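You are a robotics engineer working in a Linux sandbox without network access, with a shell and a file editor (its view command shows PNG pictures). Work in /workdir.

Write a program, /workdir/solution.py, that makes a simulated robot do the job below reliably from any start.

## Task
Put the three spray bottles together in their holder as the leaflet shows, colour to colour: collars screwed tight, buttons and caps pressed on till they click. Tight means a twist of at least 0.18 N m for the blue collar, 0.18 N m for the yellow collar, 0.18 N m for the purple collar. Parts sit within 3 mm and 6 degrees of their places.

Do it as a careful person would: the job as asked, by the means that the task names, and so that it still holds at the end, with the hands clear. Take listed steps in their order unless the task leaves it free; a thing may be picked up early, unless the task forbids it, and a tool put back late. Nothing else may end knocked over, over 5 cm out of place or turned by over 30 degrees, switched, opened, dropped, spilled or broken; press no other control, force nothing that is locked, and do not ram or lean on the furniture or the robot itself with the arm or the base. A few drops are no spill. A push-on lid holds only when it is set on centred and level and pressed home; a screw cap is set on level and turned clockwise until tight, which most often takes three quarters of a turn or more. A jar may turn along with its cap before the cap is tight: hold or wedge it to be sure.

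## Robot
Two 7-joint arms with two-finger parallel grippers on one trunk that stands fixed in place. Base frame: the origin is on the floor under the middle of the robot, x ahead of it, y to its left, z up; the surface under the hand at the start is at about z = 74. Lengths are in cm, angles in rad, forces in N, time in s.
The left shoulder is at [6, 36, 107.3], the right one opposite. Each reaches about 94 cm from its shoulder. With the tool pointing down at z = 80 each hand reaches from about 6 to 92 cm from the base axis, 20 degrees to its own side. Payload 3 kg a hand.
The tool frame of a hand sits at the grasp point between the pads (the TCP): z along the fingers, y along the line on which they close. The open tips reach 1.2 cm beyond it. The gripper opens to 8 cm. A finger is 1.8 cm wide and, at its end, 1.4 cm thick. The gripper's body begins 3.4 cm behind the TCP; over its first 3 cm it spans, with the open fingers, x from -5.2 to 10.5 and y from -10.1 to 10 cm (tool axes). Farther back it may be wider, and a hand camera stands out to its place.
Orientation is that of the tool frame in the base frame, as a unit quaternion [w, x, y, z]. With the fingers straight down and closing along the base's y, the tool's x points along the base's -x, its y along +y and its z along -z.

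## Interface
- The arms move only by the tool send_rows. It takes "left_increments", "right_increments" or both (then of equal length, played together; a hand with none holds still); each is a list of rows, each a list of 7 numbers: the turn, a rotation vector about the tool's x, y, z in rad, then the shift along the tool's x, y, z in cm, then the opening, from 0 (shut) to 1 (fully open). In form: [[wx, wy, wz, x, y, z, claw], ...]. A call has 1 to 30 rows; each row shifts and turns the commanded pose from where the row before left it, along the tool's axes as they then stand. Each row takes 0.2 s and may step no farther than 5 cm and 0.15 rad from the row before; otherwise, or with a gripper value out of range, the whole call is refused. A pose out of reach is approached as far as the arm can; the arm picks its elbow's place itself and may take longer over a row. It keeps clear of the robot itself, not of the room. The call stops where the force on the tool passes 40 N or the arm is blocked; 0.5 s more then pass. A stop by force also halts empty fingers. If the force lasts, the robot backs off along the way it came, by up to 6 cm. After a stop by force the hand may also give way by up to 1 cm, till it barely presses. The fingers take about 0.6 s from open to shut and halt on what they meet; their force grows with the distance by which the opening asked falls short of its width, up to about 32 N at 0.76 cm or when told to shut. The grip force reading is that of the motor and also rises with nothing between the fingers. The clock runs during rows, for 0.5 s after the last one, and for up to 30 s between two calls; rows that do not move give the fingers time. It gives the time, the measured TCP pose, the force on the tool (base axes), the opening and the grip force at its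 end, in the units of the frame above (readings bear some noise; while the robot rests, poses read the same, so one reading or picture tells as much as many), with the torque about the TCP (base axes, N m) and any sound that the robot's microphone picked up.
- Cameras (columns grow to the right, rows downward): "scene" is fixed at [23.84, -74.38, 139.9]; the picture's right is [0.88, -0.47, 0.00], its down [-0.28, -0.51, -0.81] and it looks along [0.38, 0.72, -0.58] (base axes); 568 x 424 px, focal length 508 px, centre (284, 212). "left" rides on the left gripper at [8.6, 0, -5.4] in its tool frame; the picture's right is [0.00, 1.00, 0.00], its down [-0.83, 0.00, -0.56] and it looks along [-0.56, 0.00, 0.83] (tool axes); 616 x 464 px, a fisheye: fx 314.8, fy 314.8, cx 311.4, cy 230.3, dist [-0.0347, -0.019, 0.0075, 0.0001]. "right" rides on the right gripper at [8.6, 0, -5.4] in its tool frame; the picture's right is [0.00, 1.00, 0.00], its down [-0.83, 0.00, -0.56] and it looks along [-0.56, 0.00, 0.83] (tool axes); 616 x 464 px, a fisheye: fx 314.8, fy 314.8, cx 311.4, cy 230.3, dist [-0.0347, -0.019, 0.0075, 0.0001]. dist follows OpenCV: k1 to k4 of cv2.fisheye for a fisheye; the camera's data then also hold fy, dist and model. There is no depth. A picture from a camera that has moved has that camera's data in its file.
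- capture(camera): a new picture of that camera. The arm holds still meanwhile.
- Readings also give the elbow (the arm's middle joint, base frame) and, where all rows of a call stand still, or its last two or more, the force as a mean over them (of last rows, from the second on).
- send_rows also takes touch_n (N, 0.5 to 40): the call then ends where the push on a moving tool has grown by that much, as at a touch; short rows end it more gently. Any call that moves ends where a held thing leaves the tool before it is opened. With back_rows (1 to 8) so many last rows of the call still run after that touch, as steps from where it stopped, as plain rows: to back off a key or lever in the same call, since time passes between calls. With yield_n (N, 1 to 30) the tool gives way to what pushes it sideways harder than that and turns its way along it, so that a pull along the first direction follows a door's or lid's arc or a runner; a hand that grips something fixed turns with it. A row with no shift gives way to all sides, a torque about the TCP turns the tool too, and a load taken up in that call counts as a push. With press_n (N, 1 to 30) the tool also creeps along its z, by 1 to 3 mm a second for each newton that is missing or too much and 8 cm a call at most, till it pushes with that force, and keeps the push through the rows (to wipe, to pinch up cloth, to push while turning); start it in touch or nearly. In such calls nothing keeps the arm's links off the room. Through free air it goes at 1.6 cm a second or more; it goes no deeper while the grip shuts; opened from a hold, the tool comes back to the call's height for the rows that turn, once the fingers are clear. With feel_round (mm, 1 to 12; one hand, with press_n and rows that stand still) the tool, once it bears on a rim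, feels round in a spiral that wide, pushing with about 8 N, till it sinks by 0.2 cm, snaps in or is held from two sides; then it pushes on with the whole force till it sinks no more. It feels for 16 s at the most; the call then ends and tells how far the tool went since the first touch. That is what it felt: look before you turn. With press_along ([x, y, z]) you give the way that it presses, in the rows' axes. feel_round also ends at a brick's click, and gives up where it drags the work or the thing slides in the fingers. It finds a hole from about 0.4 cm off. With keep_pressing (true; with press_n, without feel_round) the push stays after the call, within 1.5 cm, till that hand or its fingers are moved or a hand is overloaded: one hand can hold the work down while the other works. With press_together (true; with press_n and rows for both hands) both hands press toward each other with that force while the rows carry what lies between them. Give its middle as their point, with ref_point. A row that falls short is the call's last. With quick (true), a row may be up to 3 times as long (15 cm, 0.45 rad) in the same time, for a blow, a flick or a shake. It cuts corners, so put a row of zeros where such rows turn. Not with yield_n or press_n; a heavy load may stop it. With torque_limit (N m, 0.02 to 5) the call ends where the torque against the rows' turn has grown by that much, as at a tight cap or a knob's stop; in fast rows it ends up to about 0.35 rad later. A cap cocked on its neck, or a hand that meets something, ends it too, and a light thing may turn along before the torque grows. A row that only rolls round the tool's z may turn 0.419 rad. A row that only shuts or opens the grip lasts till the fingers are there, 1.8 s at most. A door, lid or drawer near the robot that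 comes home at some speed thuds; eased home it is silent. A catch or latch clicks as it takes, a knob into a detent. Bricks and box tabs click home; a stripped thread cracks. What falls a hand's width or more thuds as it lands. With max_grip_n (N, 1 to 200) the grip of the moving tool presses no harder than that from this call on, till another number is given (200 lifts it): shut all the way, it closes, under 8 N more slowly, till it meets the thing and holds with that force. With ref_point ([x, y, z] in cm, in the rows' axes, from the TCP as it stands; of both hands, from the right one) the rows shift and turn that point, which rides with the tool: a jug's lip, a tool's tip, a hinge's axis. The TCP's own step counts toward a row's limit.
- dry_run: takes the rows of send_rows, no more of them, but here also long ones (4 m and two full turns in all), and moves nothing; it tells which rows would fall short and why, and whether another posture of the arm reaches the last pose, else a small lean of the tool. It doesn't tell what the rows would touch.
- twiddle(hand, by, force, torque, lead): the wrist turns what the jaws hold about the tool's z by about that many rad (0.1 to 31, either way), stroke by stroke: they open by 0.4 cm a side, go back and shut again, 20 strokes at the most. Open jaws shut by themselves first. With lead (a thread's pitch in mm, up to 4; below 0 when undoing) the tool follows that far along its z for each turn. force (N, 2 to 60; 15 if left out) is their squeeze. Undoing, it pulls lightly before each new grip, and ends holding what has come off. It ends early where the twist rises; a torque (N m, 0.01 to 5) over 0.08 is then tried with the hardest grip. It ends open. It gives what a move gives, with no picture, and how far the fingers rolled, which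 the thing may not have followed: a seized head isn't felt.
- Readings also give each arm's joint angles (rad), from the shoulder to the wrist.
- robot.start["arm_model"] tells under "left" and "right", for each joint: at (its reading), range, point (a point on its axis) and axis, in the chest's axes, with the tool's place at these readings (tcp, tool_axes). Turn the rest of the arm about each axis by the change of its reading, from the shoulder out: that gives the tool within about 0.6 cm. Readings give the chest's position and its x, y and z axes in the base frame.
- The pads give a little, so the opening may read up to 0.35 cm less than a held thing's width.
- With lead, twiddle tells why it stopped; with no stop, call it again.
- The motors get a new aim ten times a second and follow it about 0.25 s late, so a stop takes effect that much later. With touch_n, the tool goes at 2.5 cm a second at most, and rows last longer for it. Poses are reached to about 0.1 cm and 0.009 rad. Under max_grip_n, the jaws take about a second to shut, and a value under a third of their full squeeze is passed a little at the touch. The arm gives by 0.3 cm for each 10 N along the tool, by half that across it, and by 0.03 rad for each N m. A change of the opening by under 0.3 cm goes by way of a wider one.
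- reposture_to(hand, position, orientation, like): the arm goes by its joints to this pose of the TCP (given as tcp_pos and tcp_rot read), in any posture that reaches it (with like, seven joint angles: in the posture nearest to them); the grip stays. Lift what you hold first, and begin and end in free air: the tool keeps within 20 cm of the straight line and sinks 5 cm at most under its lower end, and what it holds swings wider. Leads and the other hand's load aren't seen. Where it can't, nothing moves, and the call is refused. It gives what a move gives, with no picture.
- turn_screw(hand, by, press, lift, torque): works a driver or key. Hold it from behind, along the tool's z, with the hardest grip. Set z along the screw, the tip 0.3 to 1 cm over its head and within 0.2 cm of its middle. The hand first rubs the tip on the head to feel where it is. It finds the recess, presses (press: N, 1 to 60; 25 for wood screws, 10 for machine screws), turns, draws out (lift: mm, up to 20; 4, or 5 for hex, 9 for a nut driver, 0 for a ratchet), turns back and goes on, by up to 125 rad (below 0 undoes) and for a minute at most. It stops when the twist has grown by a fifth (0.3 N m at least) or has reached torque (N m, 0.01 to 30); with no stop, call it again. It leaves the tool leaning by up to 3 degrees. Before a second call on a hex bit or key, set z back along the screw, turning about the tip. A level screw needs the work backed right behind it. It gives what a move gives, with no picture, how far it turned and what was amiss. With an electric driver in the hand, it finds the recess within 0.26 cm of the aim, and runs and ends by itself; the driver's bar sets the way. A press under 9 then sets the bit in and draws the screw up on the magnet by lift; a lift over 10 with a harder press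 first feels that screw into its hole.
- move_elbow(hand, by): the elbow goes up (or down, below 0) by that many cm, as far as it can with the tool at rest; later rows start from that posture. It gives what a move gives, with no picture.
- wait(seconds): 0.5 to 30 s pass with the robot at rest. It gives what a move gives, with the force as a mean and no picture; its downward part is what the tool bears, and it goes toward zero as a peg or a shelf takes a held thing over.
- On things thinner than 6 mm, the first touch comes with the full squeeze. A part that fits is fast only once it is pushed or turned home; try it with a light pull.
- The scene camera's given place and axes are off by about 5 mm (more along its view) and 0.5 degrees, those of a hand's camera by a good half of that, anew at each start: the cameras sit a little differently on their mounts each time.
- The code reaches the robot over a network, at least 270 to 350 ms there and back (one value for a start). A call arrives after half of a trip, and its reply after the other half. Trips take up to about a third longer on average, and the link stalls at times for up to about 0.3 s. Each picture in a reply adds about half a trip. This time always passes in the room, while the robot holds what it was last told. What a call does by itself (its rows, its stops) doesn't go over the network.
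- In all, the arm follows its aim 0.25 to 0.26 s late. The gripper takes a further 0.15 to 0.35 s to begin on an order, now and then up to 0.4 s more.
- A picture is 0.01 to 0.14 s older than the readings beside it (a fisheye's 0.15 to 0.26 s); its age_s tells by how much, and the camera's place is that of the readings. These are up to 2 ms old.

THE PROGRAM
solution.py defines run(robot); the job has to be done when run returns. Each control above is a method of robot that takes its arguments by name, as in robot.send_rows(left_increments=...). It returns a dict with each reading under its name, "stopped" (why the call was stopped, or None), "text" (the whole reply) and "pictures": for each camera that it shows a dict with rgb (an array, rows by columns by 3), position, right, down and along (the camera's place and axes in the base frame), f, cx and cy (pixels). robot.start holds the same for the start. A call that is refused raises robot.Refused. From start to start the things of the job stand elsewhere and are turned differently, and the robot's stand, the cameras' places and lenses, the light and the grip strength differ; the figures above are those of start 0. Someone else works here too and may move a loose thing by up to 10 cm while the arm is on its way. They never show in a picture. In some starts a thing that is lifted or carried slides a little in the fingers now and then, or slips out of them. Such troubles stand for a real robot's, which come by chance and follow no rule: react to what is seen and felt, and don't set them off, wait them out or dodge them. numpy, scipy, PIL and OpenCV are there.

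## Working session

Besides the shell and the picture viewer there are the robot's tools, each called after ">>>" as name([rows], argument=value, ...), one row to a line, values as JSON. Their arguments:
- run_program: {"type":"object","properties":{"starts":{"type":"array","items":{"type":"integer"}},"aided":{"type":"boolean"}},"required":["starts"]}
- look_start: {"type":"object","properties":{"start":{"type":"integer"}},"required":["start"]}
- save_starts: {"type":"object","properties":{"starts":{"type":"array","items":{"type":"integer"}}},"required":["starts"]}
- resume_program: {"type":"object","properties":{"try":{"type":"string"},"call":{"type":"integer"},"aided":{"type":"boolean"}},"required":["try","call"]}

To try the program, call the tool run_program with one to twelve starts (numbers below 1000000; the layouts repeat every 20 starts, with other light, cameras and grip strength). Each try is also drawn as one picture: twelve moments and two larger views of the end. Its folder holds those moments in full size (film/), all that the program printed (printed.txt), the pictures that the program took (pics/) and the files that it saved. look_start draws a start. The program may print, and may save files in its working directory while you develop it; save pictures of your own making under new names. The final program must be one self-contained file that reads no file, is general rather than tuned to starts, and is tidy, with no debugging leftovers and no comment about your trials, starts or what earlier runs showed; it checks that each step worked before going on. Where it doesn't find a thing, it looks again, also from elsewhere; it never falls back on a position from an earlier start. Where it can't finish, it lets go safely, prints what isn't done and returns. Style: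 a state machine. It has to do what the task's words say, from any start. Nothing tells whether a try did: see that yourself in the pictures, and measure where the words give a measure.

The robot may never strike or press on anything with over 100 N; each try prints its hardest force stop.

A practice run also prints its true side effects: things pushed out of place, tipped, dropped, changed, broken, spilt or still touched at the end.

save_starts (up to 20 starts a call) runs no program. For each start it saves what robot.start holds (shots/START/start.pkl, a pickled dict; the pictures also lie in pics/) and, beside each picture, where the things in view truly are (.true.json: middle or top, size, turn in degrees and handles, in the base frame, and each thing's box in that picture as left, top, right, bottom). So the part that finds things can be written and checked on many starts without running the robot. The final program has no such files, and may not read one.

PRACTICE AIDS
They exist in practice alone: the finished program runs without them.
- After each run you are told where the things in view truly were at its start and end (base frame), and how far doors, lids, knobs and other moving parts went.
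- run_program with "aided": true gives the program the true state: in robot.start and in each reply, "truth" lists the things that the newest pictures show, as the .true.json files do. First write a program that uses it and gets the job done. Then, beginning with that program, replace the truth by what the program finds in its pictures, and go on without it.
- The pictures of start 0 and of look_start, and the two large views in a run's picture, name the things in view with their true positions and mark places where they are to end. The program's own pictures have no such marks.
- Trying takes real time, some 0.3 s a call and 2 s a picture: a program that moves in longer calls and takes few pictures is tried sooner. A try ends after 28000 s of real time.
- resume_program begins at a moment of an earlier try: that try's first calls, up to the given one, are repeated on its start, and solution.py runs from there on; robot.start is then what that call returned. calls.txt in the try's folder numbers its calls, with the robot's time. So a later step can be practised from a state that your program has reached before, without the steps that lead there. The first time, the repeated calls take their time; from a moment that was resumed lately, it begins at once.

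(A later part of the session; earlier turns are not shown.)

```bash
cd /workdir; cat dev/src/a_geometry.py dev/src/c_arm.py
```

```text
"""Puts three spray bottles together in their holder, as the leaflet shows.

The hand cameras map the table and are calibrated on the holder. A state machine (class Job)
then takes the parts in the leaflet's order: bottles, pumps, collars, buttons, caps.
Lengths are in cm, angles in rad, forces in N, torques in N m.
"""
import itertools
import math
from collections import Counter
from dataclasses import dataclass, field, replace
from enum import Enum, auto
from functools import cached_property

import cv2
import numpy as np
from scipy import ndimage, optimize
from scipy.spatial.transform import Rotation

TABLE = 74.0
UP = np.array([0.0, 0.0, 1.0])
COLOURS = ("blue", "yellow", "purple")


# ---------------------------------------------------------------- geometry

def turned(vector):
    return Rotation.from_rotvec(vector).as_matrix()


def spun(angle):
    cos, sin = math.cos(angle), math.sin(angle)
    return np.array([[cos, -sin, 0.0], [sin, cos, 0.0], [0.0, 0.0, 1.0]])


def heading(rot):
    return math.atan2(rot[1, 0], rot[0, 0])


def wrapped(angle, period=2 * math.pi):
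    return (angle + period / 2) % period - period / 2


def unit(vectors):
    return vectors / (np.linalg.norm(vectors, axis=-1, keepdims=True) + 1e-12)


def lattice(*axes):
    return np.stack(np.meshgrid(*axes, indexing="ij"), axis=-1)


def spread(reach, step):
    count = int(round(reach / step))
    return step * np.arange(-count, count + 1)


def line(start, end, count):
    """Points along a straight edge, each followed by the edge's direction."""
    start, end = np.array(start, float), np.array(end, float)
    points = start + np.linspace(0.1, 0.9, count)[:, None] * (end - start)
    return np.hstack([points, np.tile(unit(end - start), (count, 1))])


def circle(radius, height):
    """Points along a level circle, each followed by the circle's direction."""
    angles = np.linspace(0, 2 * math.pi, max(12, int(24 * radius)), endpoint=False)
    cos, sin, one = np.cos(angles), np.sin(angles), np.ones_like(angles)
    return np.column_stack([radius * cos, radius * sin, height * one, -sin, cos, 0 * one])


def grazing(eye, radius):
    """The two bearings at which an upright cylinder is grazed by the sight from eye."""
    half = math.acos(min(1.0, radius / max(math.hypot(eye[0], eye[1]), 1e-6)))
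    return [math.atan2(eye[1], eye[0]) + sign * half for sign in (-1, 1)]


def placed(edges, pos, rot):
    return np.hstack([edges[:, :3] @ rot.T + pos, edges[:, 3:] @ rot.T])


@dataclass(eq=False)
class Box:
    """A box whose edges along its own z may be rounded."""
    centre: np.ndarray
    rot: np.ndarray
    half: np.ndarray
    rounding: float = 0.0

    @staticmethod
    def spanning(x, y, z, rounding=0.0):
        limits = np.array([x, y, z], float)
        return Box(limits.mean(1), np.eye(3), np.ptp(limits, axis=1) / 2, rounding)

    @cached_property
    def extent(self):
        return np.abs(self.rot) @ self.half

    def placed(self, pos, rot):
        return Box(pos + rot @ self.centre, rot @ self.rot, self.half, self.rounding)

    def gap(self, points):
        """Distance of the points from the box, below zero inside it."""
        beyond = np.abs((points - self.centre) @ self.rot) - self.half
        x, y, z = beyond[..., 0] + self.rounding, beyond[..., 1] + self.rounding, beyond[..., 2]
        side = np.hypot(x.clip(0), y.clip(0)) + np.maximum(x, y).clip(None, 0) - self.rounding
        return np.hypot(side.clip(0), z.clip(0)) + np.maximum(side, z).clip(None, 0)

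    def covers(self, eye, points):
        origin = (eye - self.centre) @ self.rot
        rays = (points - eye) @ self.rot + 1e-9
        one, other = (-self.half - origin) / rays, (self.half - origin) / rays
        enter, leave = np.minimum(one, other).max(-1), np.maximum(one, other).min(-1)
        return (enter < leave) & (enter < 0.995) & (leave > 0)

    def skin(self, step):
        """Points all over the surface."""
        grid = lattice(*[np.linspace(-h, h, int(2 * h / step) + 2) for h in self.half])
        points = grid[(np.abs(grid) > self.half - 1e-6).any(-1)]
        core = np.clip(points[:, :2], self.rounding - self.half[:2], self.half[:2] - self.rounding)
        corner = points[:, :2] - core
        length = np.linalg.norm(corner, axis=1, keepdims=True) + 1e-9
        points[:, :2] = core + corner * np.minimum(1, self.rounding / length)
        return points @ self.rot.T + self.centre


# ---------------------------------------------------------------- the things of the job

@dataclass(frozen=True)
class Shape:
    """A part standing upright; heights count from the face that it rests on."""
    tiers: tuple        # stacked cylinders: radius, bottom, top
    rims: tuple         # circles that show as edges: radius, height
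    width: float        # between the fingers
    grip: float         # height of the grasp point
    seat: float         # height above the pocket's floor when it is home
    entry: float        # how much higher it is when it first reaches round or into what takes it
    snug: float         # how much higher it is when the fit gets close
    thread: float = 0.0  # how much higher it rests before it is screwed down
    lying_tilt: float = math.pi / 2

    @property
    def bottom(self):
        return min(tier[1] for tier in self.tiers)

    @property
    def top(self):
        return max(tier[2] for tier in self.tiers)

    @property
    def radius(self):
        return max(tier[0] for tier in self.tiers)


SHAPES = {
    "bottle": Shape(((2.06, 0, 6.6), (1.13, 6.6, 9.24)), ((1.125, 9.24), (0.695, 9.24)),
                    width=4.2, grip=6.2, seat=0.0, entry=2.4, snug=2.4),
    "pump": Shape(((0.2, -8.2, -2.4), (0.57, -2.0, 0), (1.15, 0, 0.2), (0.64, 0.2, 1.72),
                   (0.24, 1.72, 2.55)), ((1.14, 0.2), (0.58, 1.8), (0.19, 2.58)),
                  width=1.26, grip=1.6, seat=9.2, entry=8.2, snug=2.4, lying_tilt=1.455),
    "collar": Shape(((1.76, 0, 1.6), (1.11, 1.6, 2.27)),
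                    ((1.75, 0.06), (1.25, 0), (1.715, 1.68), (1.12, 2.27), (0.7, 2.27)),
                    width=3.45, grip=1.5, seat=8.0, entry=3.75, snug=1.7, thread=0.6),
    "button": Shape(((0.75, 0, 1.45),), ((0.755, 0), (0.735, 1.455)),
                    width=1.47, grip=1.4, seat=11.03, entry=0.8, snug=0.8),
    "cap": Shape(((1.54, 0, 3.6),), ((1.55, 0), (1.46, 3.67)),
                 width=3.1, grip=2.6, seat=9.7, entry=2.8, snug=0.7),
}
BOTTLE_CORNER, BOTTLE_HEEL = 0.58, 0.28
LABEL_FACE, LABEL_HALF, LABEL_BOTTOM, LABEL_TOP = 2.11, 1.41, 3.53, 6.17


@dataclass(eq=False)
class Part:
    kind: str
    colour: str
    pos: np.ndarray
    rot: np.ndarray = field(default_factory=lambda: np.eye(3))

    def __str__(self):
        return self.kind if self.colour == "white" else f"{self.colour} {self.kind}"

    @property
    def name(self):
        return self.kind, self.colour

    @property
    def shape(self):
        return SHAPES[self.kind]

    @property
    def tilt(self):
        return math.acos(min(1.0, max(-1.0, self.rot[2, 2])))

    @property
    def lying(self):
        return abs(self.rot[2, 2]) < 0.985

    @property
    def middle(self):
        return self.at((self.shape.top + max(0.0, self.shape.bottom)) / 2)

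    @property
    def lowest(self):
        return min(self.at(height)[2] - radius * math.sin(self.tilt)
                   for radius, *ends in self.shape.tiers for height in ends)

    def at(self, height):
        return self.pos + height * self.rot[:, 2]

    def is_at(self, other):
        return np.linalg.norm(self.middle - other.middle) < 1.3

    def posed(self, rot):
        """The part in another orientation, with its middle where it is."""
        turned_part = replace(self, rot=rot)
        return replace(turned_part, pos=self.pos + self.middle - turned_part.middle)

    def boxes(self):
        return [Box.spanning((-r, r), (-r, r), (bottom, top), BOTTLE_CORNER if r > 2 else r)
                .placed(self.pos, self.rot) for r, bottom, top in self.shape.tiers]

    def covers(self, eye, points, margin=0.06):
        start, ray = (points - self.pos) @ self.rot, (eye - points) @ self.rot + 1e-9
        nearest = -(start * ray)[..., :2].sum(-1) / (ray * ray)[..., :2].sum(-1)
        hidden = np.zeros(points.shape[:-1], bool)
        for radius, bottom, top in self.shape.tiers:
            one = (bottom - margin - start[..., 2]) / ray[..., 2]
            other = (top + margin - start[..., 2]) / ray[..., 2]
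            enter, leave = np.minimum(one, other).clip(0), np.maximum(one, other).clip(None, 1)
            closest = start + np.clip(nearest, enter, leave)[..., None] * ray
            inside = np.hypot(closest[..., 0], closest[..., 1]) < radius + margin
            hidden |= (enter < leave) & inside
        if self.kind == "bottle" and margin > 0:
            hidden |= self.boxes()[0].covers(eye, points)
        return hidden

    def outline(self, eye):
        """The edges that the part shows to an eye."""
        local = (eye - self.pos) @ self.rot
        edges = [circle(*rim) for rim in self.shape.rims]
        if self.kind == "bottle":
            edges += self._flat_sides(local)
        else:
            for radius, bottom, top in self.shape.tiers:
                for bearing in grazing(local, radius) if top - bottom > 0.5 else ():
                    x, y = radius * math.cos(bearing), radius * math.sin(bearing)
                    edges.append(line((x, y, bottom), (x, y, top), 3 + int(2 * (top - bottom))))
        edges = placed(np.vstack(edges), self.pos, self.rot)
        return edges[~self.covers(eye, edges[:, :3], -0.03)]

    def _flat_sides(self, eye):
        face = self.shape.radius
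        core = face - BOTTLE_CORNER
        label = [(LABEL_FACE, y * LABEL_HALF, z)
                 for y, z in ((-1, LABEL_BOTTOM), (1, LABEL_BOTTOM), (1, LABEL_TOP), (-1, LABEL_TOP))]
        edges = []
        for quarter in range(4):
            rot = spun(quarter * math.pi / 2)
            local, side = eye @ rot, []
            if local[0] - face > 0.2 * np.linalg.norm(local):
                side += [line(label[i - 1], label[i], 6) for i in range(4)]
                side.append(line((face, -core, BOTTLE_HEEL), (face, core, BOTTLE_HEEL), 6))
            for bearing in grazing(local - core, BOTTLE_CORNER):
                if bearing % (2 * math.pi) < math.pi / 2:
                    x, y = core + BOTTLE_CORNER * np.array([math.cos(bearing), math.sin(bearing)])
                    side.append(line((x, y, 0), (x, y, LABEL_BOTTOM), 8))
            edges += [placed(edge, 0.0, rot) for edge in side]
        return edges


@dataclass(eq=False)
class Holder:
    """Its origin is the middle of its top; x points away from the coloured strips."""
    pos: np.ndarray
    rot: np.ndarray
    HEIGHT, FLOOR, POCKET, STRIP = 3.19, 0.8, 2.17, (-3.6, -2.5, 3.0)
    SPACING = {"blue": 8.5, "yellow": 0.0, "purple": -8.5}

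    def pocket(self, colour):
        return self.pos + self.rot @ [0, self.SPACING[colour], self.FLOOR - self.HEIGHT]

    def boxes(self):
        return [Box.spanning((-3.75, 3.75), (-13, 13), (-self.HEIGHT, 0)).placed(self.pos, self.rot),
                Box.spanning((-1.2, 1.2), (-15.2, 15.2), (-self.HEIGHT, 1.0 - self.HEIGHT))
                .placed(self.pos, self.rot)]

    def covers(self, eye, points):
        return self.boxes()[0].covers(eye, points)

    def outline(self, eye):
        half, (front, back, end), edges = self.POCKET, self.STRIP, []
        for y in self.SPACING.values():
            rim = [(-half, y - half, 0), (half, y - half, 0), (half, y + half, 0), (-half, y + half, 0)]
            edges += [line(rim[i - 1], rim[i], 8) for i in range(4)]
            edges.append(line((back, y - end, 0), (back, y + end, 0), 10))
            edges += [line((front, y + s * end, 0), (back, y + s * end, 0), 3) for s in (-1, 1)]
        return placed(np.vstack(edges), self.pos, self.rot)


@dataclass(eq=False)
class Stand:
    """The pumps' stand; its origin is the middle of its top, its slots lie along y."""
    pos: np.ndarray
    rot: np.ndarray
    HEIGHT, SLOTS = 9.7, (-5.5, 0.0, 5.5)

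    def boxes(self):
        return [Box.spanning((-w, w), (-9.1, 9.1), (-self.HEIGHT, top)).placed(self.pos, self.rot)
                for w, top in ((2.85, 0), (4.1, 1.2 - self.HEIGHT))]

    def covers(self, eye, points):
        return self.boxes()[0].covers(eye, points)


@dataclass(eq=False)
class Leaflet:
    """Its origin is the middle of the edge that it stands on; it leans back along x."""
    pos: np.ndarray
    rot: np.ndarray
    HALF, LENGTH, LEAN = 21.0, 30.5, 0.5

    def boxes(self):
        sheet = Box.spanning((0, 14), (-self.HALF - 0.5, self.HALF + 0.5), (0, self.LENGTH))
        foot = Box.spanning((0, 18), (-self.HALF - 0.5, self.HALF + 0.5), (0, 0.5))
        return [sheet.placed(self.pos, self.rot @ turned([0, self.LEAN, 0])), foot.placed(self.pos, self.rot)]

    def covers(self, eye, points):
        return self.boxes()[0].covers(eye, points)


def carried(part, pos, rot):
    """A part given in a frame, seen from outside that frame."""
    return replace(part, pos=pos + rot @ part.pos, rot=rot @ part.rot)


def within(part, pos, rot):
    """A part as seen from a frame."""
    return replace(part, pos=rot.T @ (part.pos - pos), rot=rot.T @ part.rot)


def boxes_of(things):
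    return [box for thing in things for box in thing.boxes()]


def finger_boxes(opening):
    """The fingers in the tool frame."""
    half = opening / 2
    return [Box.spanning((-x, x), (sign * half, sign * (half + thick)), z) for sign in (-1, 1)
            for x, thick, z in ((0.9, 1.4, (-0.6, 1.2)), (1.1, 2.6, (-3.4, -0.6)))]


TABLE_TOP = Box.spanning((0, 150), (-150, 150), (TABLE - 20, TABLE))
PALM = [Box.spanning((-2.2, 2.2), (-10.2, 10.2), (-10.5, -3.4), 1.2),
        Box.spanning((-3.2, 3.2), (-5.0, 5.0), (-10.5, -4.0), 1.5)]
MOUNTS = [Box.spanning((-5.2, 0.0), (-2.0, 2.0), (-8.5, -4.3)),
          Box(np.array([8.75, 0.0, -5.6]), turned([0, -0.594, 0]), np.array([1.3, 1.5, 1.25])),
          Box.spanning((2.5, 8.0), (-0.8, 0.8), (-10.0, -5.5)),
          Box.spanning((-4.6, 4.6), (-4.6, 4.6), (-25.0, -10.0), 4.6),
          Box.spanning((-4.2, 4.2), (-9.2, 9.2), (-15.5, -10.5), 1.0)]


# ---------------------------------------------------------------- arms

FULL_OPENING = 8.0
FINGER_ROOM = 1.1
WRIST_RADIUS = 7.0
TWIST_RANGE = (-3.2, 1.65)
THREAD_PITCH_MM = 3.0
MOST_ROWS = 30
STRIDE, CARRYING_STRIDE, TURN_STRIDE = 4.0, 1.5, 0.13      # per row


class Setback(Exception):
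    """A step did not go as planned; the state machine decides what follows."""


@dataclass(eq=False)
class Pose:
    """A tool pose: fingers down, turned by yaw, then tipped by pitch toward the camera's side."""
    pos: np.ndarray
    yaw: float
    pitch: float

    @cached_property
    def rot(self):
        cos, sin = math.cos(self.pitch), math.sin(self.pitch)
        return spun(self.yaw) @ [[-cos, 0, -sin], [0, 1, 0], [sin, 0, -cos]]

    def raised(self, height):
        return replace(self, pos=self.pos + height * UP)

    def at_height(self, z):
        return self.raised(z - self.pos[2])

    def towards(self, other, share):
        return Pose(self.pos + share * (other.pos - self.pos), self.yaw + share * (other.yaw - self.yaw),
                    self.pitch + share * (other.pitch - self.pitch))


def tip_depth(pitch):
    """How far the finger tips reach below the grasp point."""
    return 1.2 * math.cos(pitch) + 0.9 * abs(math.sin(pitch))


class Arm:
    def __init__(self, robot, name):
        self.robot, self.name, self.side = robot, name, 1 if name == "left" else -1
        self.shoulder = np.array([6.0, 36.0 * self.side, 107.3])
        self.home = Pose(np.array([42.0, 52.0 * self.side, 106.0]), 0.0, 0.0)
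        self.clicked = False    # whether a click has been heard since this was last reset
        self.read(robot.start, 0.0)
        self.opening = min(self.width, FULL_OPENING)
        self.camera = Camera(robot.start["pictures"][name], self.pose.pos, self.rot)

    def read(self, reply, yaw_near):
        self.reply = reply
        w, x, y, z = reply[f"{self.name}_tcp_rot"]
        self.rot = rot = Rotation.from_quat([x, y, z, w]).as_matrix()
        yaw = yaw_near + wrapped(math.atan2(-rot[0, 1], rot[1, 1]) - yaw_near)
        self.pose = Pose(np.array(reply[f"{self.name}_tcp_pos"], float), yaw, math.atan2(rot[2, 0], -rot[2, 2]))
        self.width = reply[f"{self.name}_grip_width"]
        self.force = np.array(reply[f"{self.name}_force"])
        self.twist_felt = reply[f"{self.name}_moment"][2]
        self.joints = reply[f"{self.name}_joint angles"]
        self.listen(reply)

    def listen(self, reply):
        sounds = [line for line in reply.get("text", "").splitlines() if line.startswith("heard")]
        self.clicked |= any("snap" in line or "click" in line for line in sounds)

    def look(self):
        reply = self.robot.capture(camera=self.name)
        self.listen(reply)
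        return View(reply["pictures"][self.name], self.camera, self.width)

    def send(self, steps, turn=0.0, **options):
        """Plays steps (turn and shift in the tool's axes); tells whether the call was stopped."""
        rows = [[*map(float, step), self.opening / FULL_OPENING] for step in steps]
        reply = self.robot.send_rows(**{f"{self.name}_increments": rows}, **options)
        self.read(reply, self.pose.yaw + turn / 2)
        return bool(reply["stopped"])

    def follow(self, poses, stride=STRIDE, **options):
        """Moves through the poses along straight lines; tells whether it was stopped."""
        path = [self.pose]
        for pose in poses:
            last = path[-1]
            angle = math.hypot(pose.yaw - last.yaw, pose.pitch - last.pitch)
            count = math.ceil(max(np.linalg.norm(pose.pos - last.pos) / stride, angle / TURN_STRIDE, 1e-6))
            path += [last.towards(pose, (i + 1) / count) for i in range(count)]
        rots = [self.rot] + [pose.rot for pose in path[1:]]
        steps = [np.r_[Rotation.from_matrix(rot.T @ after).as_rotvec(), rot.T @ (end.pos - start.pos)]
                 for rot, after, start, end in zip(rots, rots[1:], path, path[1:])]
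        cuts = [*range(0, len(steps), MOST_ROWS), len(steps)]
        return any(self.send(steps[i:j], path[j].yaw - path[i].yaw, **options) for i, j in zip(cuts, cuts[1:]))

    def shift(self, offset, stride=1.0, **options):
        count = min(MOST_ROWS, math.ceil(np.linalg.norm(offset) / stride + 1e-6))
        return self.send([np.r_[0, 0, 0, self.rot.T @ offset / count]] * count, **options)

    def rest(self, rows, **options):
        return self.send(np.zeros((rows, 6)), **options)

    def set_opening(self, opening):
        self.opening = min(opening, FULL_OPENING)
        self.rest(2)

    def feel_way_down(self, force):
        self.shift(0.3 * UP)
        self.rest(2, press_n=force, feel_round=3, press_along=(self.rot.T @ -UP).tolist())

    def press_till_click(self):
        """Presses harder and harder on what the tool already touches, unless that gives way."""
        floor = self.pose.pos[2] - 0.5
        for force in (12, 18, 25):
            if not self.clicked and self.pose.pos[2] > floor:
                self.rest(6, press_n=force, press_along=(self.rot.T @ -UP).tolist())

    def twiddle(self, angle, torque):
        """Turns what stands between the fingers; tells how far, and whether something stopped it."""
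        reply = self.robot.twiddle(hand=self.name, by=angle, force=20, torque=torque,
                                   lead=math.copysign(THREAD_PITCH_MM, angle))
        self.read(reply, self.bearing(self.pose.pos) + self.side * reply[f"{self.name}_joint angles"][6])
        self.opening = min(self.width, FULL_OPENING)
        return abs(reply["fingers rolled"]), bool(reply["stopped"])

    def tighten(self, torque):
        """Grips and turns in small steps; tells whether the wrist has felt the torque beyond doubt."""
        self.set_opening(0.0)
        felt = []
        for _ in range(25):
            self.send([[0, 0, 0.02, 0, 0, 0], [0] * 6, [0] * 6])
            felt.insert(0, self.twist_felt)
            if any(np.mean(felt[:n]) > torque + 0.09 / math.sqrt(n) for n in range(1, len(felt) + 1)):
                return True
        return False

    def remoteness(self, pos):
        """How far a point is from the distance at which the arm works best."""
        return abs(np.linalg.norm((pos - self.shoulder)[:2]) - 52)

    def bearing(self, pos):
        return math.atan2(pos[1] - self.shoulder[1], pos[0] - self.shoulder[0])

    def yaw_for(self, pos, twist):
        return self.bearing(pos) + self.side * twist

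    def wrist(self, pose):
        """The middle of the wrist joint."""
        axis = pose.rot[:, 2]
        flange = pose.pos - 20.7 * axis
        outward = unit((flange - self.shoulder) * [1, 1, 0])
        return flange - 8.8 * unit(outward - (outward @ axis) * axis)

    def strain(self, pose):
        """How awkward a pose is for the arm; infinite if it can't be reached."""
        axis, wrist = pose.rot[:, 2], self.wrist(pose) - self.shoulder
        span, outward = np.linalg.norm(wrist), unit((pose.pos - 20.7 * axis - self.shoulder) * [1, 1, 0])
        across = -self.side * pose.pos[1]
        if not 19.5 < span < 70.3 or across > 26:
            return math.inf
        forearm = 0.21 - math.asin(wrist[2] / span) + math.acos((span ** 2 + 478) / (78.6 * span))
        bend = math.atan2(-axis[2], axis @ outward) - forearm
        twist = self.side * (pose.yaw - self.bearing(pose.pos))
        sideways = abs(outward[0] * axis[1] - outward[1] * axis[0])
        if bend < -0.3 or not TWIST_RANGE[0] + 1.5 * sideways <= twist <= TWIST_RANGE[1] - 1.5 * sideways:
            return math.inf
        reaching = 0.4 * max(0.0, span - 66) + 0.05 * max(0.0, across - 15)
        folding = 0.2 * max(0.0, 27 - span) + max(0.0, 24 - span) + 8 * max(0.0, 0.1 - bend) + 3 * (bend < 0)
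        return reaching + folding + 0.3 * sideways / (0.3 + abs(bend)) + 0.04 * abs(twist + 0.3)

    def straighten(self):
        """Brings a swivelled elbow or a flipped wrist back, with the tool where it is."""
        if abs(self.joints[2]) < 0.65 and abs(self.joints[4]) < 1.5:
            return
        pose, bearing = self.pose, self.bearing(self.pose.pos)
        x, y, z, w = Rotation.from_matrix(pose.rot).as_quat()
        like = [-self.side * bearing, 0.0, 0.0, 2.3, 0.0, 1.0, self.side * (pose.yaw - bearing)]
        try:
            reply = self.robot.reposture_to(hand=self.name, position=pose.pos.tolist(),
                                            orientation=[w, x, y, z], like=like)
        except self.robot.Refused:
            return
        self.read(reply, pose.yaw)


# ---------------------------------------------------------------- room for the hand

HAND_SKIN = np.vstack([box.skin(0.6 if box.half.min() < 4 else 1.6) for box in PALM + MOUNTS])


def hand_skin(opening):
    return np.vstack([HAND_SKIN] + [box.skin(0.35) for box in finger_boxes(opening)])


def clearance(skin, pose, boxes, enough, too_little=-math.inf):
    """The least distance between points that ride with the tool and the boxes, between two limits."""
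    points, least = pose.rot @ skin.T + pose.pos[:, None], enough
    low, high = points.min(1), points.max(1)
    for box in boxes:
        start, end = box.centre - box.extent - enough, box.centre + box.extent + enough
        if least >= too_little and (end > low).all() and (start < high).all():
            near = points[:, ((points > start[:, None]) & (points < end[:, None])).all(0)]
            least = min(least, box.gap(near.T).min(initial=enough))
    return least
```

```bash
cd /workdir; cat dev/synth.py dev/ed.py dev/tv.sh dev/build.sh; cat dev/trace.py; ls runs
```

```text
"""Plans whole jobs on real and made-up layouts, without the robot."""
import sys,time; sys.path.insert(0,'/workdir/dev')
from lg import *
LAY=pickle.load(open('/workdir/dev/layouts.pkl','rb'))
class A(Arm):
    def __init__(s,name,cam):
        s.name=name; s.side=1 if name=='left' else -1; s.shoulder=np.array([6.0,36.0*s.side,107.3]); s.camera=Camera.__new__(Camera); s.camera.__dict__.update(cam)
def make(n):
    _,plain,bare,cams=LAY[n%20]; sc=Scene(); sc.__dict__.update({k:x for k,x in unplain(pickle.loads(pickle.dumps(plain))).items() if x is not None})
    if hasattr(sc,'centre_stand'): sc.centre_stand()
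    sc.note_doubts(bare)
    if n>=20:
        rng=np.random.default_rng(n); parts=[p for p in sc.loose if p.kind!='pump']; sc.loose=[p for p in sc.loose if p.kind=='pump']; H=sc.holder.pos
        edge=ndimage.distance_transform_edt(sc.doubt==0)*CELL
        for p in parts:
            while True:
                p.pos=np.r_[H[0]+np.clip(rng.normal(-2,12),-30,30),H[1]+rng.uniform(-40,45),74]; r=p.shape.radius*(1.3 if p.kind=='bottle' else 1)
                c=np.rint((p.pos[:2]-WORKSPACE[0,0,:2])/CELL).astype(int)
                if not(H[0]-19<p.pos[0]<H[0]+27) or edge[tuple(c)]<5: continue
                if min(b.gap(p.pos+.3*UP) for b in sc.holder.boxes())-r>0.3 and sc.stand.boxes()[1].gap(p.pos+.5*UP)-r>2.4 and sc.leaflet.boxes()[1].gap(p.pos)-r>3.5 and all(np.linalg.norm(p.pos-o.pos)-r-o.shape.radius>2.3 for o in sc.loose): break
            p.rot=spun(rng.uniform(-3,3)); sc.loose.append(p)
    return sc,Planner(sc,[A(k,cams[k]) for k in('right','left')])
def show(pl): return f'{pl.part} {pl.part.pos[:2].round()} {pl.cost:.1f}'+(f' {pl.arm.name[0]} {pl.grasp.pitch}' if pl.arm else '')
def play(n):
    sc,P=make(n); out=[]; arm=None; steps=[(k,c) for k in ORDER for c in COLOURS]; parks=0; t0=time.time(); ok=True
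    while steps:
        k,c=steps[0]; seat=sc.seat_of(k,c)
        pl=(k=='bottle' and parks<4 and P.clearing(arm)) or P.fetching(seat,arm)
        if not pl.arm or parks>8:
            p=sc.loose_like(seat)[0]; ok=False
            out.append(f'STUCK {p} {p.pos[:2].round(1)} H{sc.holder.boxes()[0].gap(p.pos+UP):.1f} S{sc.stand.boxes()[0].gap(p.pos+UP):.1f} L{sc.leaflet.boxes()[1].gap(p.pos):.1f} parks {parks}'); sc.loose.remove(p); sc.stacks[c].append(seat); steps.pop(0); parks=0; continue
        arm=pl.arm; arm.pose=pl.grasp; arm.rot=pl.grasp.rot; sc.loose.remove(pl.part)
        if not pl.homeward:
            held=gripped(pl.part,arm); g=P.parking(arm,held) or pl.grasp; q=carried(held,g.pos,g.rot); sc.loose.append(q); out.append(f'park {show(pl)}'); parks+=1; continue
        if pl.cost>6: out.append(show(pl))
        sc.stacks[c].append(seat); steps.pop(0); parks=0
    return f'{n} {"ok" if ok else "FAIL"} {time.time()-t0:.0f}s '+'; '.join(out)
if __name__=='__main__':
    from multiprocessing import Pool
    ns=[int(a) for a in sys.argv[1:]] if len(sys.argv)!=3 else range(int(sys.argv[1]),int(sys.argv[2]))
    with Pool(2) as p:
        for r in p.imap(play,ns): print(r,flush=True)
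def edit(f,*pairs):
    p='/workdir/dev/'+(f if '/' in f or f=='trace.py' else 'src/'+f); s=open(p).read()
    for pair in pairs:
        if len(pair)==3:
            a,z,b=pair; assert s.count(a)==1,(f,a,s.count(a)); i=s.index(a); j=s.index(z,i+1) if z else len(s); s=s[:i]+b+s[j:]
        else:
            a,b=pair; assert s.count(a)==1,(f,a,s.count(a)); s=s.replace(a,b)
    open(p,'w').write(s)
#!/bin/bash
# key lines of a trace
grep -nE "INJECTED|^!!|fallen|hollow|fetching|parking|SLID|SLIP|stopped|MOVED|Traceback|Error" runs/$1/trace.txt | grep -vE "fetching.*pitch 0.0 home True" | sed -E "s/'size': \[[^]]*\], //; s/'(name|centre|yaw|tilt)': //g; s/, 'foot_top_z.*//; s/  +/ /g; s/ q35=[^ ]*//; s/; the commanded pose.*//" | cut -c1-${2:-190}
#!/bin/bash
# build.sh [tail]  -> solution.py
cd /workdir; cat dev/src/[a-z]_*.py > dev/sol.py; cp dev/sol.py solution.py
for t in "$@"; do cat dev/$t.py >> solution.py; done


# ---- development tracing
import pickle as _pickle, time as _time, traceback as _tb, copy as _copy
np.set_printoptions(precision=2, suppress=True, linewidth=220)
_LOG, _JOB, _CALLS, _SEEN = [], [], [0], {}
_out = open('trace.txt', 'w')
def _say(*a):
    print(*a, file=_out, flush=True)
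def _state(job):
    d = {k: v for k, v in job.__dict__.items() if k not in ('robot', 'arms', 'arm', 'views', 'plan', 'planner', 'parking')}
    d['part'] = job.plan.part
    d['scene'] = dict(job.scene.__dict__, doubt=None)
    def plain(x):
        if isinstance(x, (Part, Holder, Stand, Leaflet)): return (type(x).__name__, _copy.deepcopy(x.__dict__))
        if isinstance(x, dict): return {k: plain(v) for k, v in x.items()}
        if isinstance(x, list): return [plain(v) for v in x]
        return x if isinstance(x, (int, float, str, tuple, np.ndarray, type(None))) else None
    return plain(d)
def _look(self):
    r = self.robot.capture(camera=self.name); pic = r['pictures'][self.name]; _CALLS[0] += 1; self.listen(r)
    if 'heard' in r['text']: _say('   HEARD IN LOOK', [l for l in r['text'].split('\n') if 'heard' in l])
    v = View(pic, self.camera, self.width); v.n = len(_LOG)
    p = dict(pic); p['rgb'] = cv2.imencode('.jpg', np.asarray(pic['rgb']), [cv2.IMWRITE_JPEG_QUALITY, 98, cv2.IMWRITE_JPEG_SAMPLING_FACTOR, cv2.IMWRITE_JPEG_SAMPLING_FACTOR_444])[1]
    _LOG.append(dict(cam=self.name, pic=p, p=self.pose.pos, R=self.rot, w=self.width, truth=r.get('truth'), call=_CALLS[0], tag=_JOB[1],
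                     corr=self.camera.correction.copy(), seat=(self.camera.seat_pos, self.camera.seat_rot), tint=self.camera.table_tint, job=_state(_JOB[0])))
    tr = ''
    job = _JOB[0]
    if r.get('truth') and job.plan and job.plan.part and _JOB[1] != 'map':
        me = job.lost or job.plan.part; ts = [t for t in r['truth'] if t['name'] == ('spray' if me.colour == 'white' else me.colour) + ' ' + me.kind]
        if ts:
            t = min(ts, key=lambda t: np.linalg.norm(np.array(t['centre']) - self.pose.pos)); tr = f"TRUE {t['centre']} foot {t['foot_top_z'][0]} yaw {t['yaw']} tilt {t['tilt']}"
            if job.held:
                c = v.tool_rot.T @ (np.array(t['centre']) - v.tool_pos); m = job.held.at((job.held.shape.top + job.held.shape.bottom) / 2)
                tr += f' DIN {c - m}' + (' SLIP' if np.linalg.norm(c - m) > 0.25 or t['tilt'] > 2 else '')
    for t in r.get('truth') or []:
        c = np.array(t['centre']); old = _SEEN.setdefault(t['name'], [])
        if all(np.linalg.norm(c - o) > 0.6 for o in old):
            near_hand = any(np.linalg.norm((c - a.pose.pos)[:2]) < 1.5 for a in job.arms) and _JOB[1] in ('seat', 'release', 'screw', 'carry')
            if not near_hand and _JOB[1] not in ('survey', 'calibrate', 'map') and any(k in t['name'] for k in SHAPES): _say('   MOVED', t, [o.tolist() for o in old[:3]])
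            old.append(c)
    _say(f'   look #{v.n} call {_CALLS[0]}', tr)
    return v
Arm.look = _look
_send = Arm.send
def _send2(self, steps, turn=0.0, **o):
    r = _send(self, steps, turn, **o); _CALLS[0] += 1
    ex = [l[:110] for l in self.reply['text'].split('\n') if not l.startswith(('time_s', 'left_', 'right_', 'chest', 'left joints', 'right joints', 'stops so far'))]
    ex = ['TOUCH' if 'changed by as much' in l else l for l in ex]
    _say(f"   {self.name[0]}{_CALLS[0]} t={self.reply['time_s']} n={len(steps)} p={self.pose.pos} y={self.pose.yaw:.2f} pt={self.pose.pitch:.2f} w={self.width} f={self.force.round(1)} mz={self.twist_felt} q35={self.joints[2]:.1f},{self.joints[4]:.1f}", *[f'{k}={x}' for k, x in o.items() if k != 'press_along'], *ex)
    return r
Arm.send = _send2
_tw = Arm.twiddle
def _tw2(self, *a):
    r = _tw(self, *a); _CALLS[0] += 1
    ex = [l[:160] for l in self.reply['text'].split('\n') if not l.startswith(('time_s', 'left_', 'right_', 'chest', 'left joints', 'right joints', 'stops so far'))]
    _say(f"   twiddle {_CALLS[0]} t={self.reply['time_s']} p={self.pose.pos} y={self.pose.yaw:.2f} w={self.width}", *ex)
    return r
Arm.twiddle = _tw2
def _wrap(name, show):
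    f = getattr(Job, name)
    def g(self, *a, **k):
        r = f(self, *a, **k); _say('  ', name, show(self, a, r)); return r
    setattr(Job, name, g)
def _wrap_state(name):
    f = getattr(Job, name)
    def g(self):
        _JOB[:] = [self, name]; _say(name.upper(), self.steps[:1], f'cpu {_time.process_time():.0f}'); return f(self)
    setattr(Job, name, g)
for _s in State:
    if _s is not State.DONE: _wrap_state(_s.name.lower())
_wrap('sight_seat', lambda s, a, r: f'{r.pos} err {(r.pos - a[1].pos)}')
def _wrapc(cls, name, show):
    f = getattr(cls, name)
    def g(self, *a, **k):
        r = f(self, *a, **k); _say('  ', name, show(self, a, r)); return r
    setattr(cls, name, g)
def _plan(s, a, r): return r and f'{r.part} {r.part and r.part.pos} cost {r.cost:.2f} ' + (f'{r.arm.name} yaw {r.grasp.yaw:.2f} pitch {r.grasp.pitch} home {r.homeward} at {r.grasp.pos}' if r.arm else '')
_wrapc(Planner, 'fetching', _plan); _wrapc(Planner, 'clearing', _plan); _wrapc(Planner, 'screwing', _plan)
_wrapc(Planner, 'parking', lambda s, a, r: r and f'{r.pos} yaw {r.yaw:.2f} pitch {r.pitch:.2f}')
_FIT = [None]
_fit = fit
def fit(*a, **k):
    r = _fit(*a, **k); _FIT.append(r); del _FIT[:-12]; return r
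_wrapc(Scene, 'top_sits', lambda s, a, r: f'{r} {_FIT[-1][0][0]} rise {_FIT[-1][0][0].pos[2] - s.seat_of(_FIT[-1][0][0].kind, a[1]).pos[2]:.2f} tilt {_FIT[-1][0][0].tilt:.3f} sup {_FIT[-1][1]:.2f}')
_resight = resight
def resight(v, p, b):
    _FIT[:] = []; r = _resight(v, p, b); _say('   resight', r and f'{r.pos} off {r.pos - p.pos} tilt {r.tilt:.2f}', 'sup', [round(f[1], 2) for f in _FIT]); return r
_held = locate_held
def locate_held(v, p, b):
    r = _held(v, p, b); _say('   held', r[0].pos, f'tilt {r[0].tilt:.3f} off {r[0].pos - p.pos} sup {r[1]:.2f}'); return r
_slipped = locate_slipped
def locate_slipped(v, p, b):
    _FIT[:] = []; r = _slipped(v, p, b)
    if r: _say('   SLID', r.pos, f'tilt {r.tilt:.3f} off {r.pos - p.pos} px {pixels_apart(v, p, r):.1f} sup', [round(f[1], 2) for f in _FIT])
    return r
_wrap('align', lambda s, a, r: f'home {r[1]:.2f}')
_seated = sight_seated
def sight_seated(*a):
    r = _seated(*a); _say(f'   seated {r[0].pos} {r[1]:.2f}'); return r
_calib = calibrate
def calibrate(c, v, h):
    r = _calib(c, v, h); _say('   calib', len(v), c.correction[:3], c.correction[3:] * 1000, r[0].pos, f'{heading(r[0].rot):.4f} {r[1]:.2f}'); return r
_find = find_parts
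def find_parts(views, kind, colour, *a):
    r = _find(views, kind, colour, *a); _say('   find', colour, kind, *[f'{p.pos[:2]} {s:.2f}' for p, s in r[:5]]); return r
_fallen = find_fallen
def find_fallen(views, model, centre, reach, things):
    r = _fallen(views, model, centre, reach, things)
    _say('   fallen', model, len(views), reach, *[f'{p.middle} ax {p.rot[:, 2]} {s:.2f} |' for p, s in r[:3]])
    if r and reach < 10 and model.kind in ('cap', 'button'):
        p = r[0][0]; _say('   hollow', *[f"{'top' if h else 'bottom'} {x:.2f}/{w:.2f}" for v in views for h in (0.0, p.shape.top) for x, w in [hollowness(v, p, h, things)] if w])
    return r
_print = print
def print(*a, **k):
    _print(*a, **k)
    if 'file' not in k: _say('!!', *a)
_run = run
def run(robot):
    try:
        _run(robot)
    except Exception:
        _say(_tb.format_exc()); raise
    finally:
        _pickle.dump(_LOG, open('log.pkl', 'wb'))
002_start0
003_start0
004_start0
005_start0
006_start0
007_start8
008_start0
008_start1
008_start2
008_start3
008_start4
008_start5
008_start6
008_start7
008_start8
008_start9
009_start10
009_start11
009_start12
009_start13
009_start14
009_start15
009_start16
009_start17
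009_start18
009_start19
010_start3
011_start3
012_start3
013_start3
014_start3
015_start3
016_start3
017_start0
017_start1
017_start2
017_start4
017_start5
017_start6
017_start7
017_start8
018_start1
019_start0
019_start7
020_start20
020_start23
020_start25
020_start26
020_start27
020_start31
020_start36
020_start39
021_start36
022_start1
022_start13
022_start2
022_start4
022_start6
023_start41
023_start42
023_start44
024_start100
024_start101
024_start102
024_start103
024_start104
024_start105
024_start106
024_start107
024_start108
024_start109
025_start101
025_start108
025_start110
025_start111
025_start112
025_start113
025_start114
025_start115
025_start116
025_start117
025_start118
025_start119
026_start15
027_start122
027_start139
028_start140
028_start141
028_start142
028_start143
028_start144
028_start145
028_start146
028_start147
028_start148
028_start149
028_start150
028_start159
```

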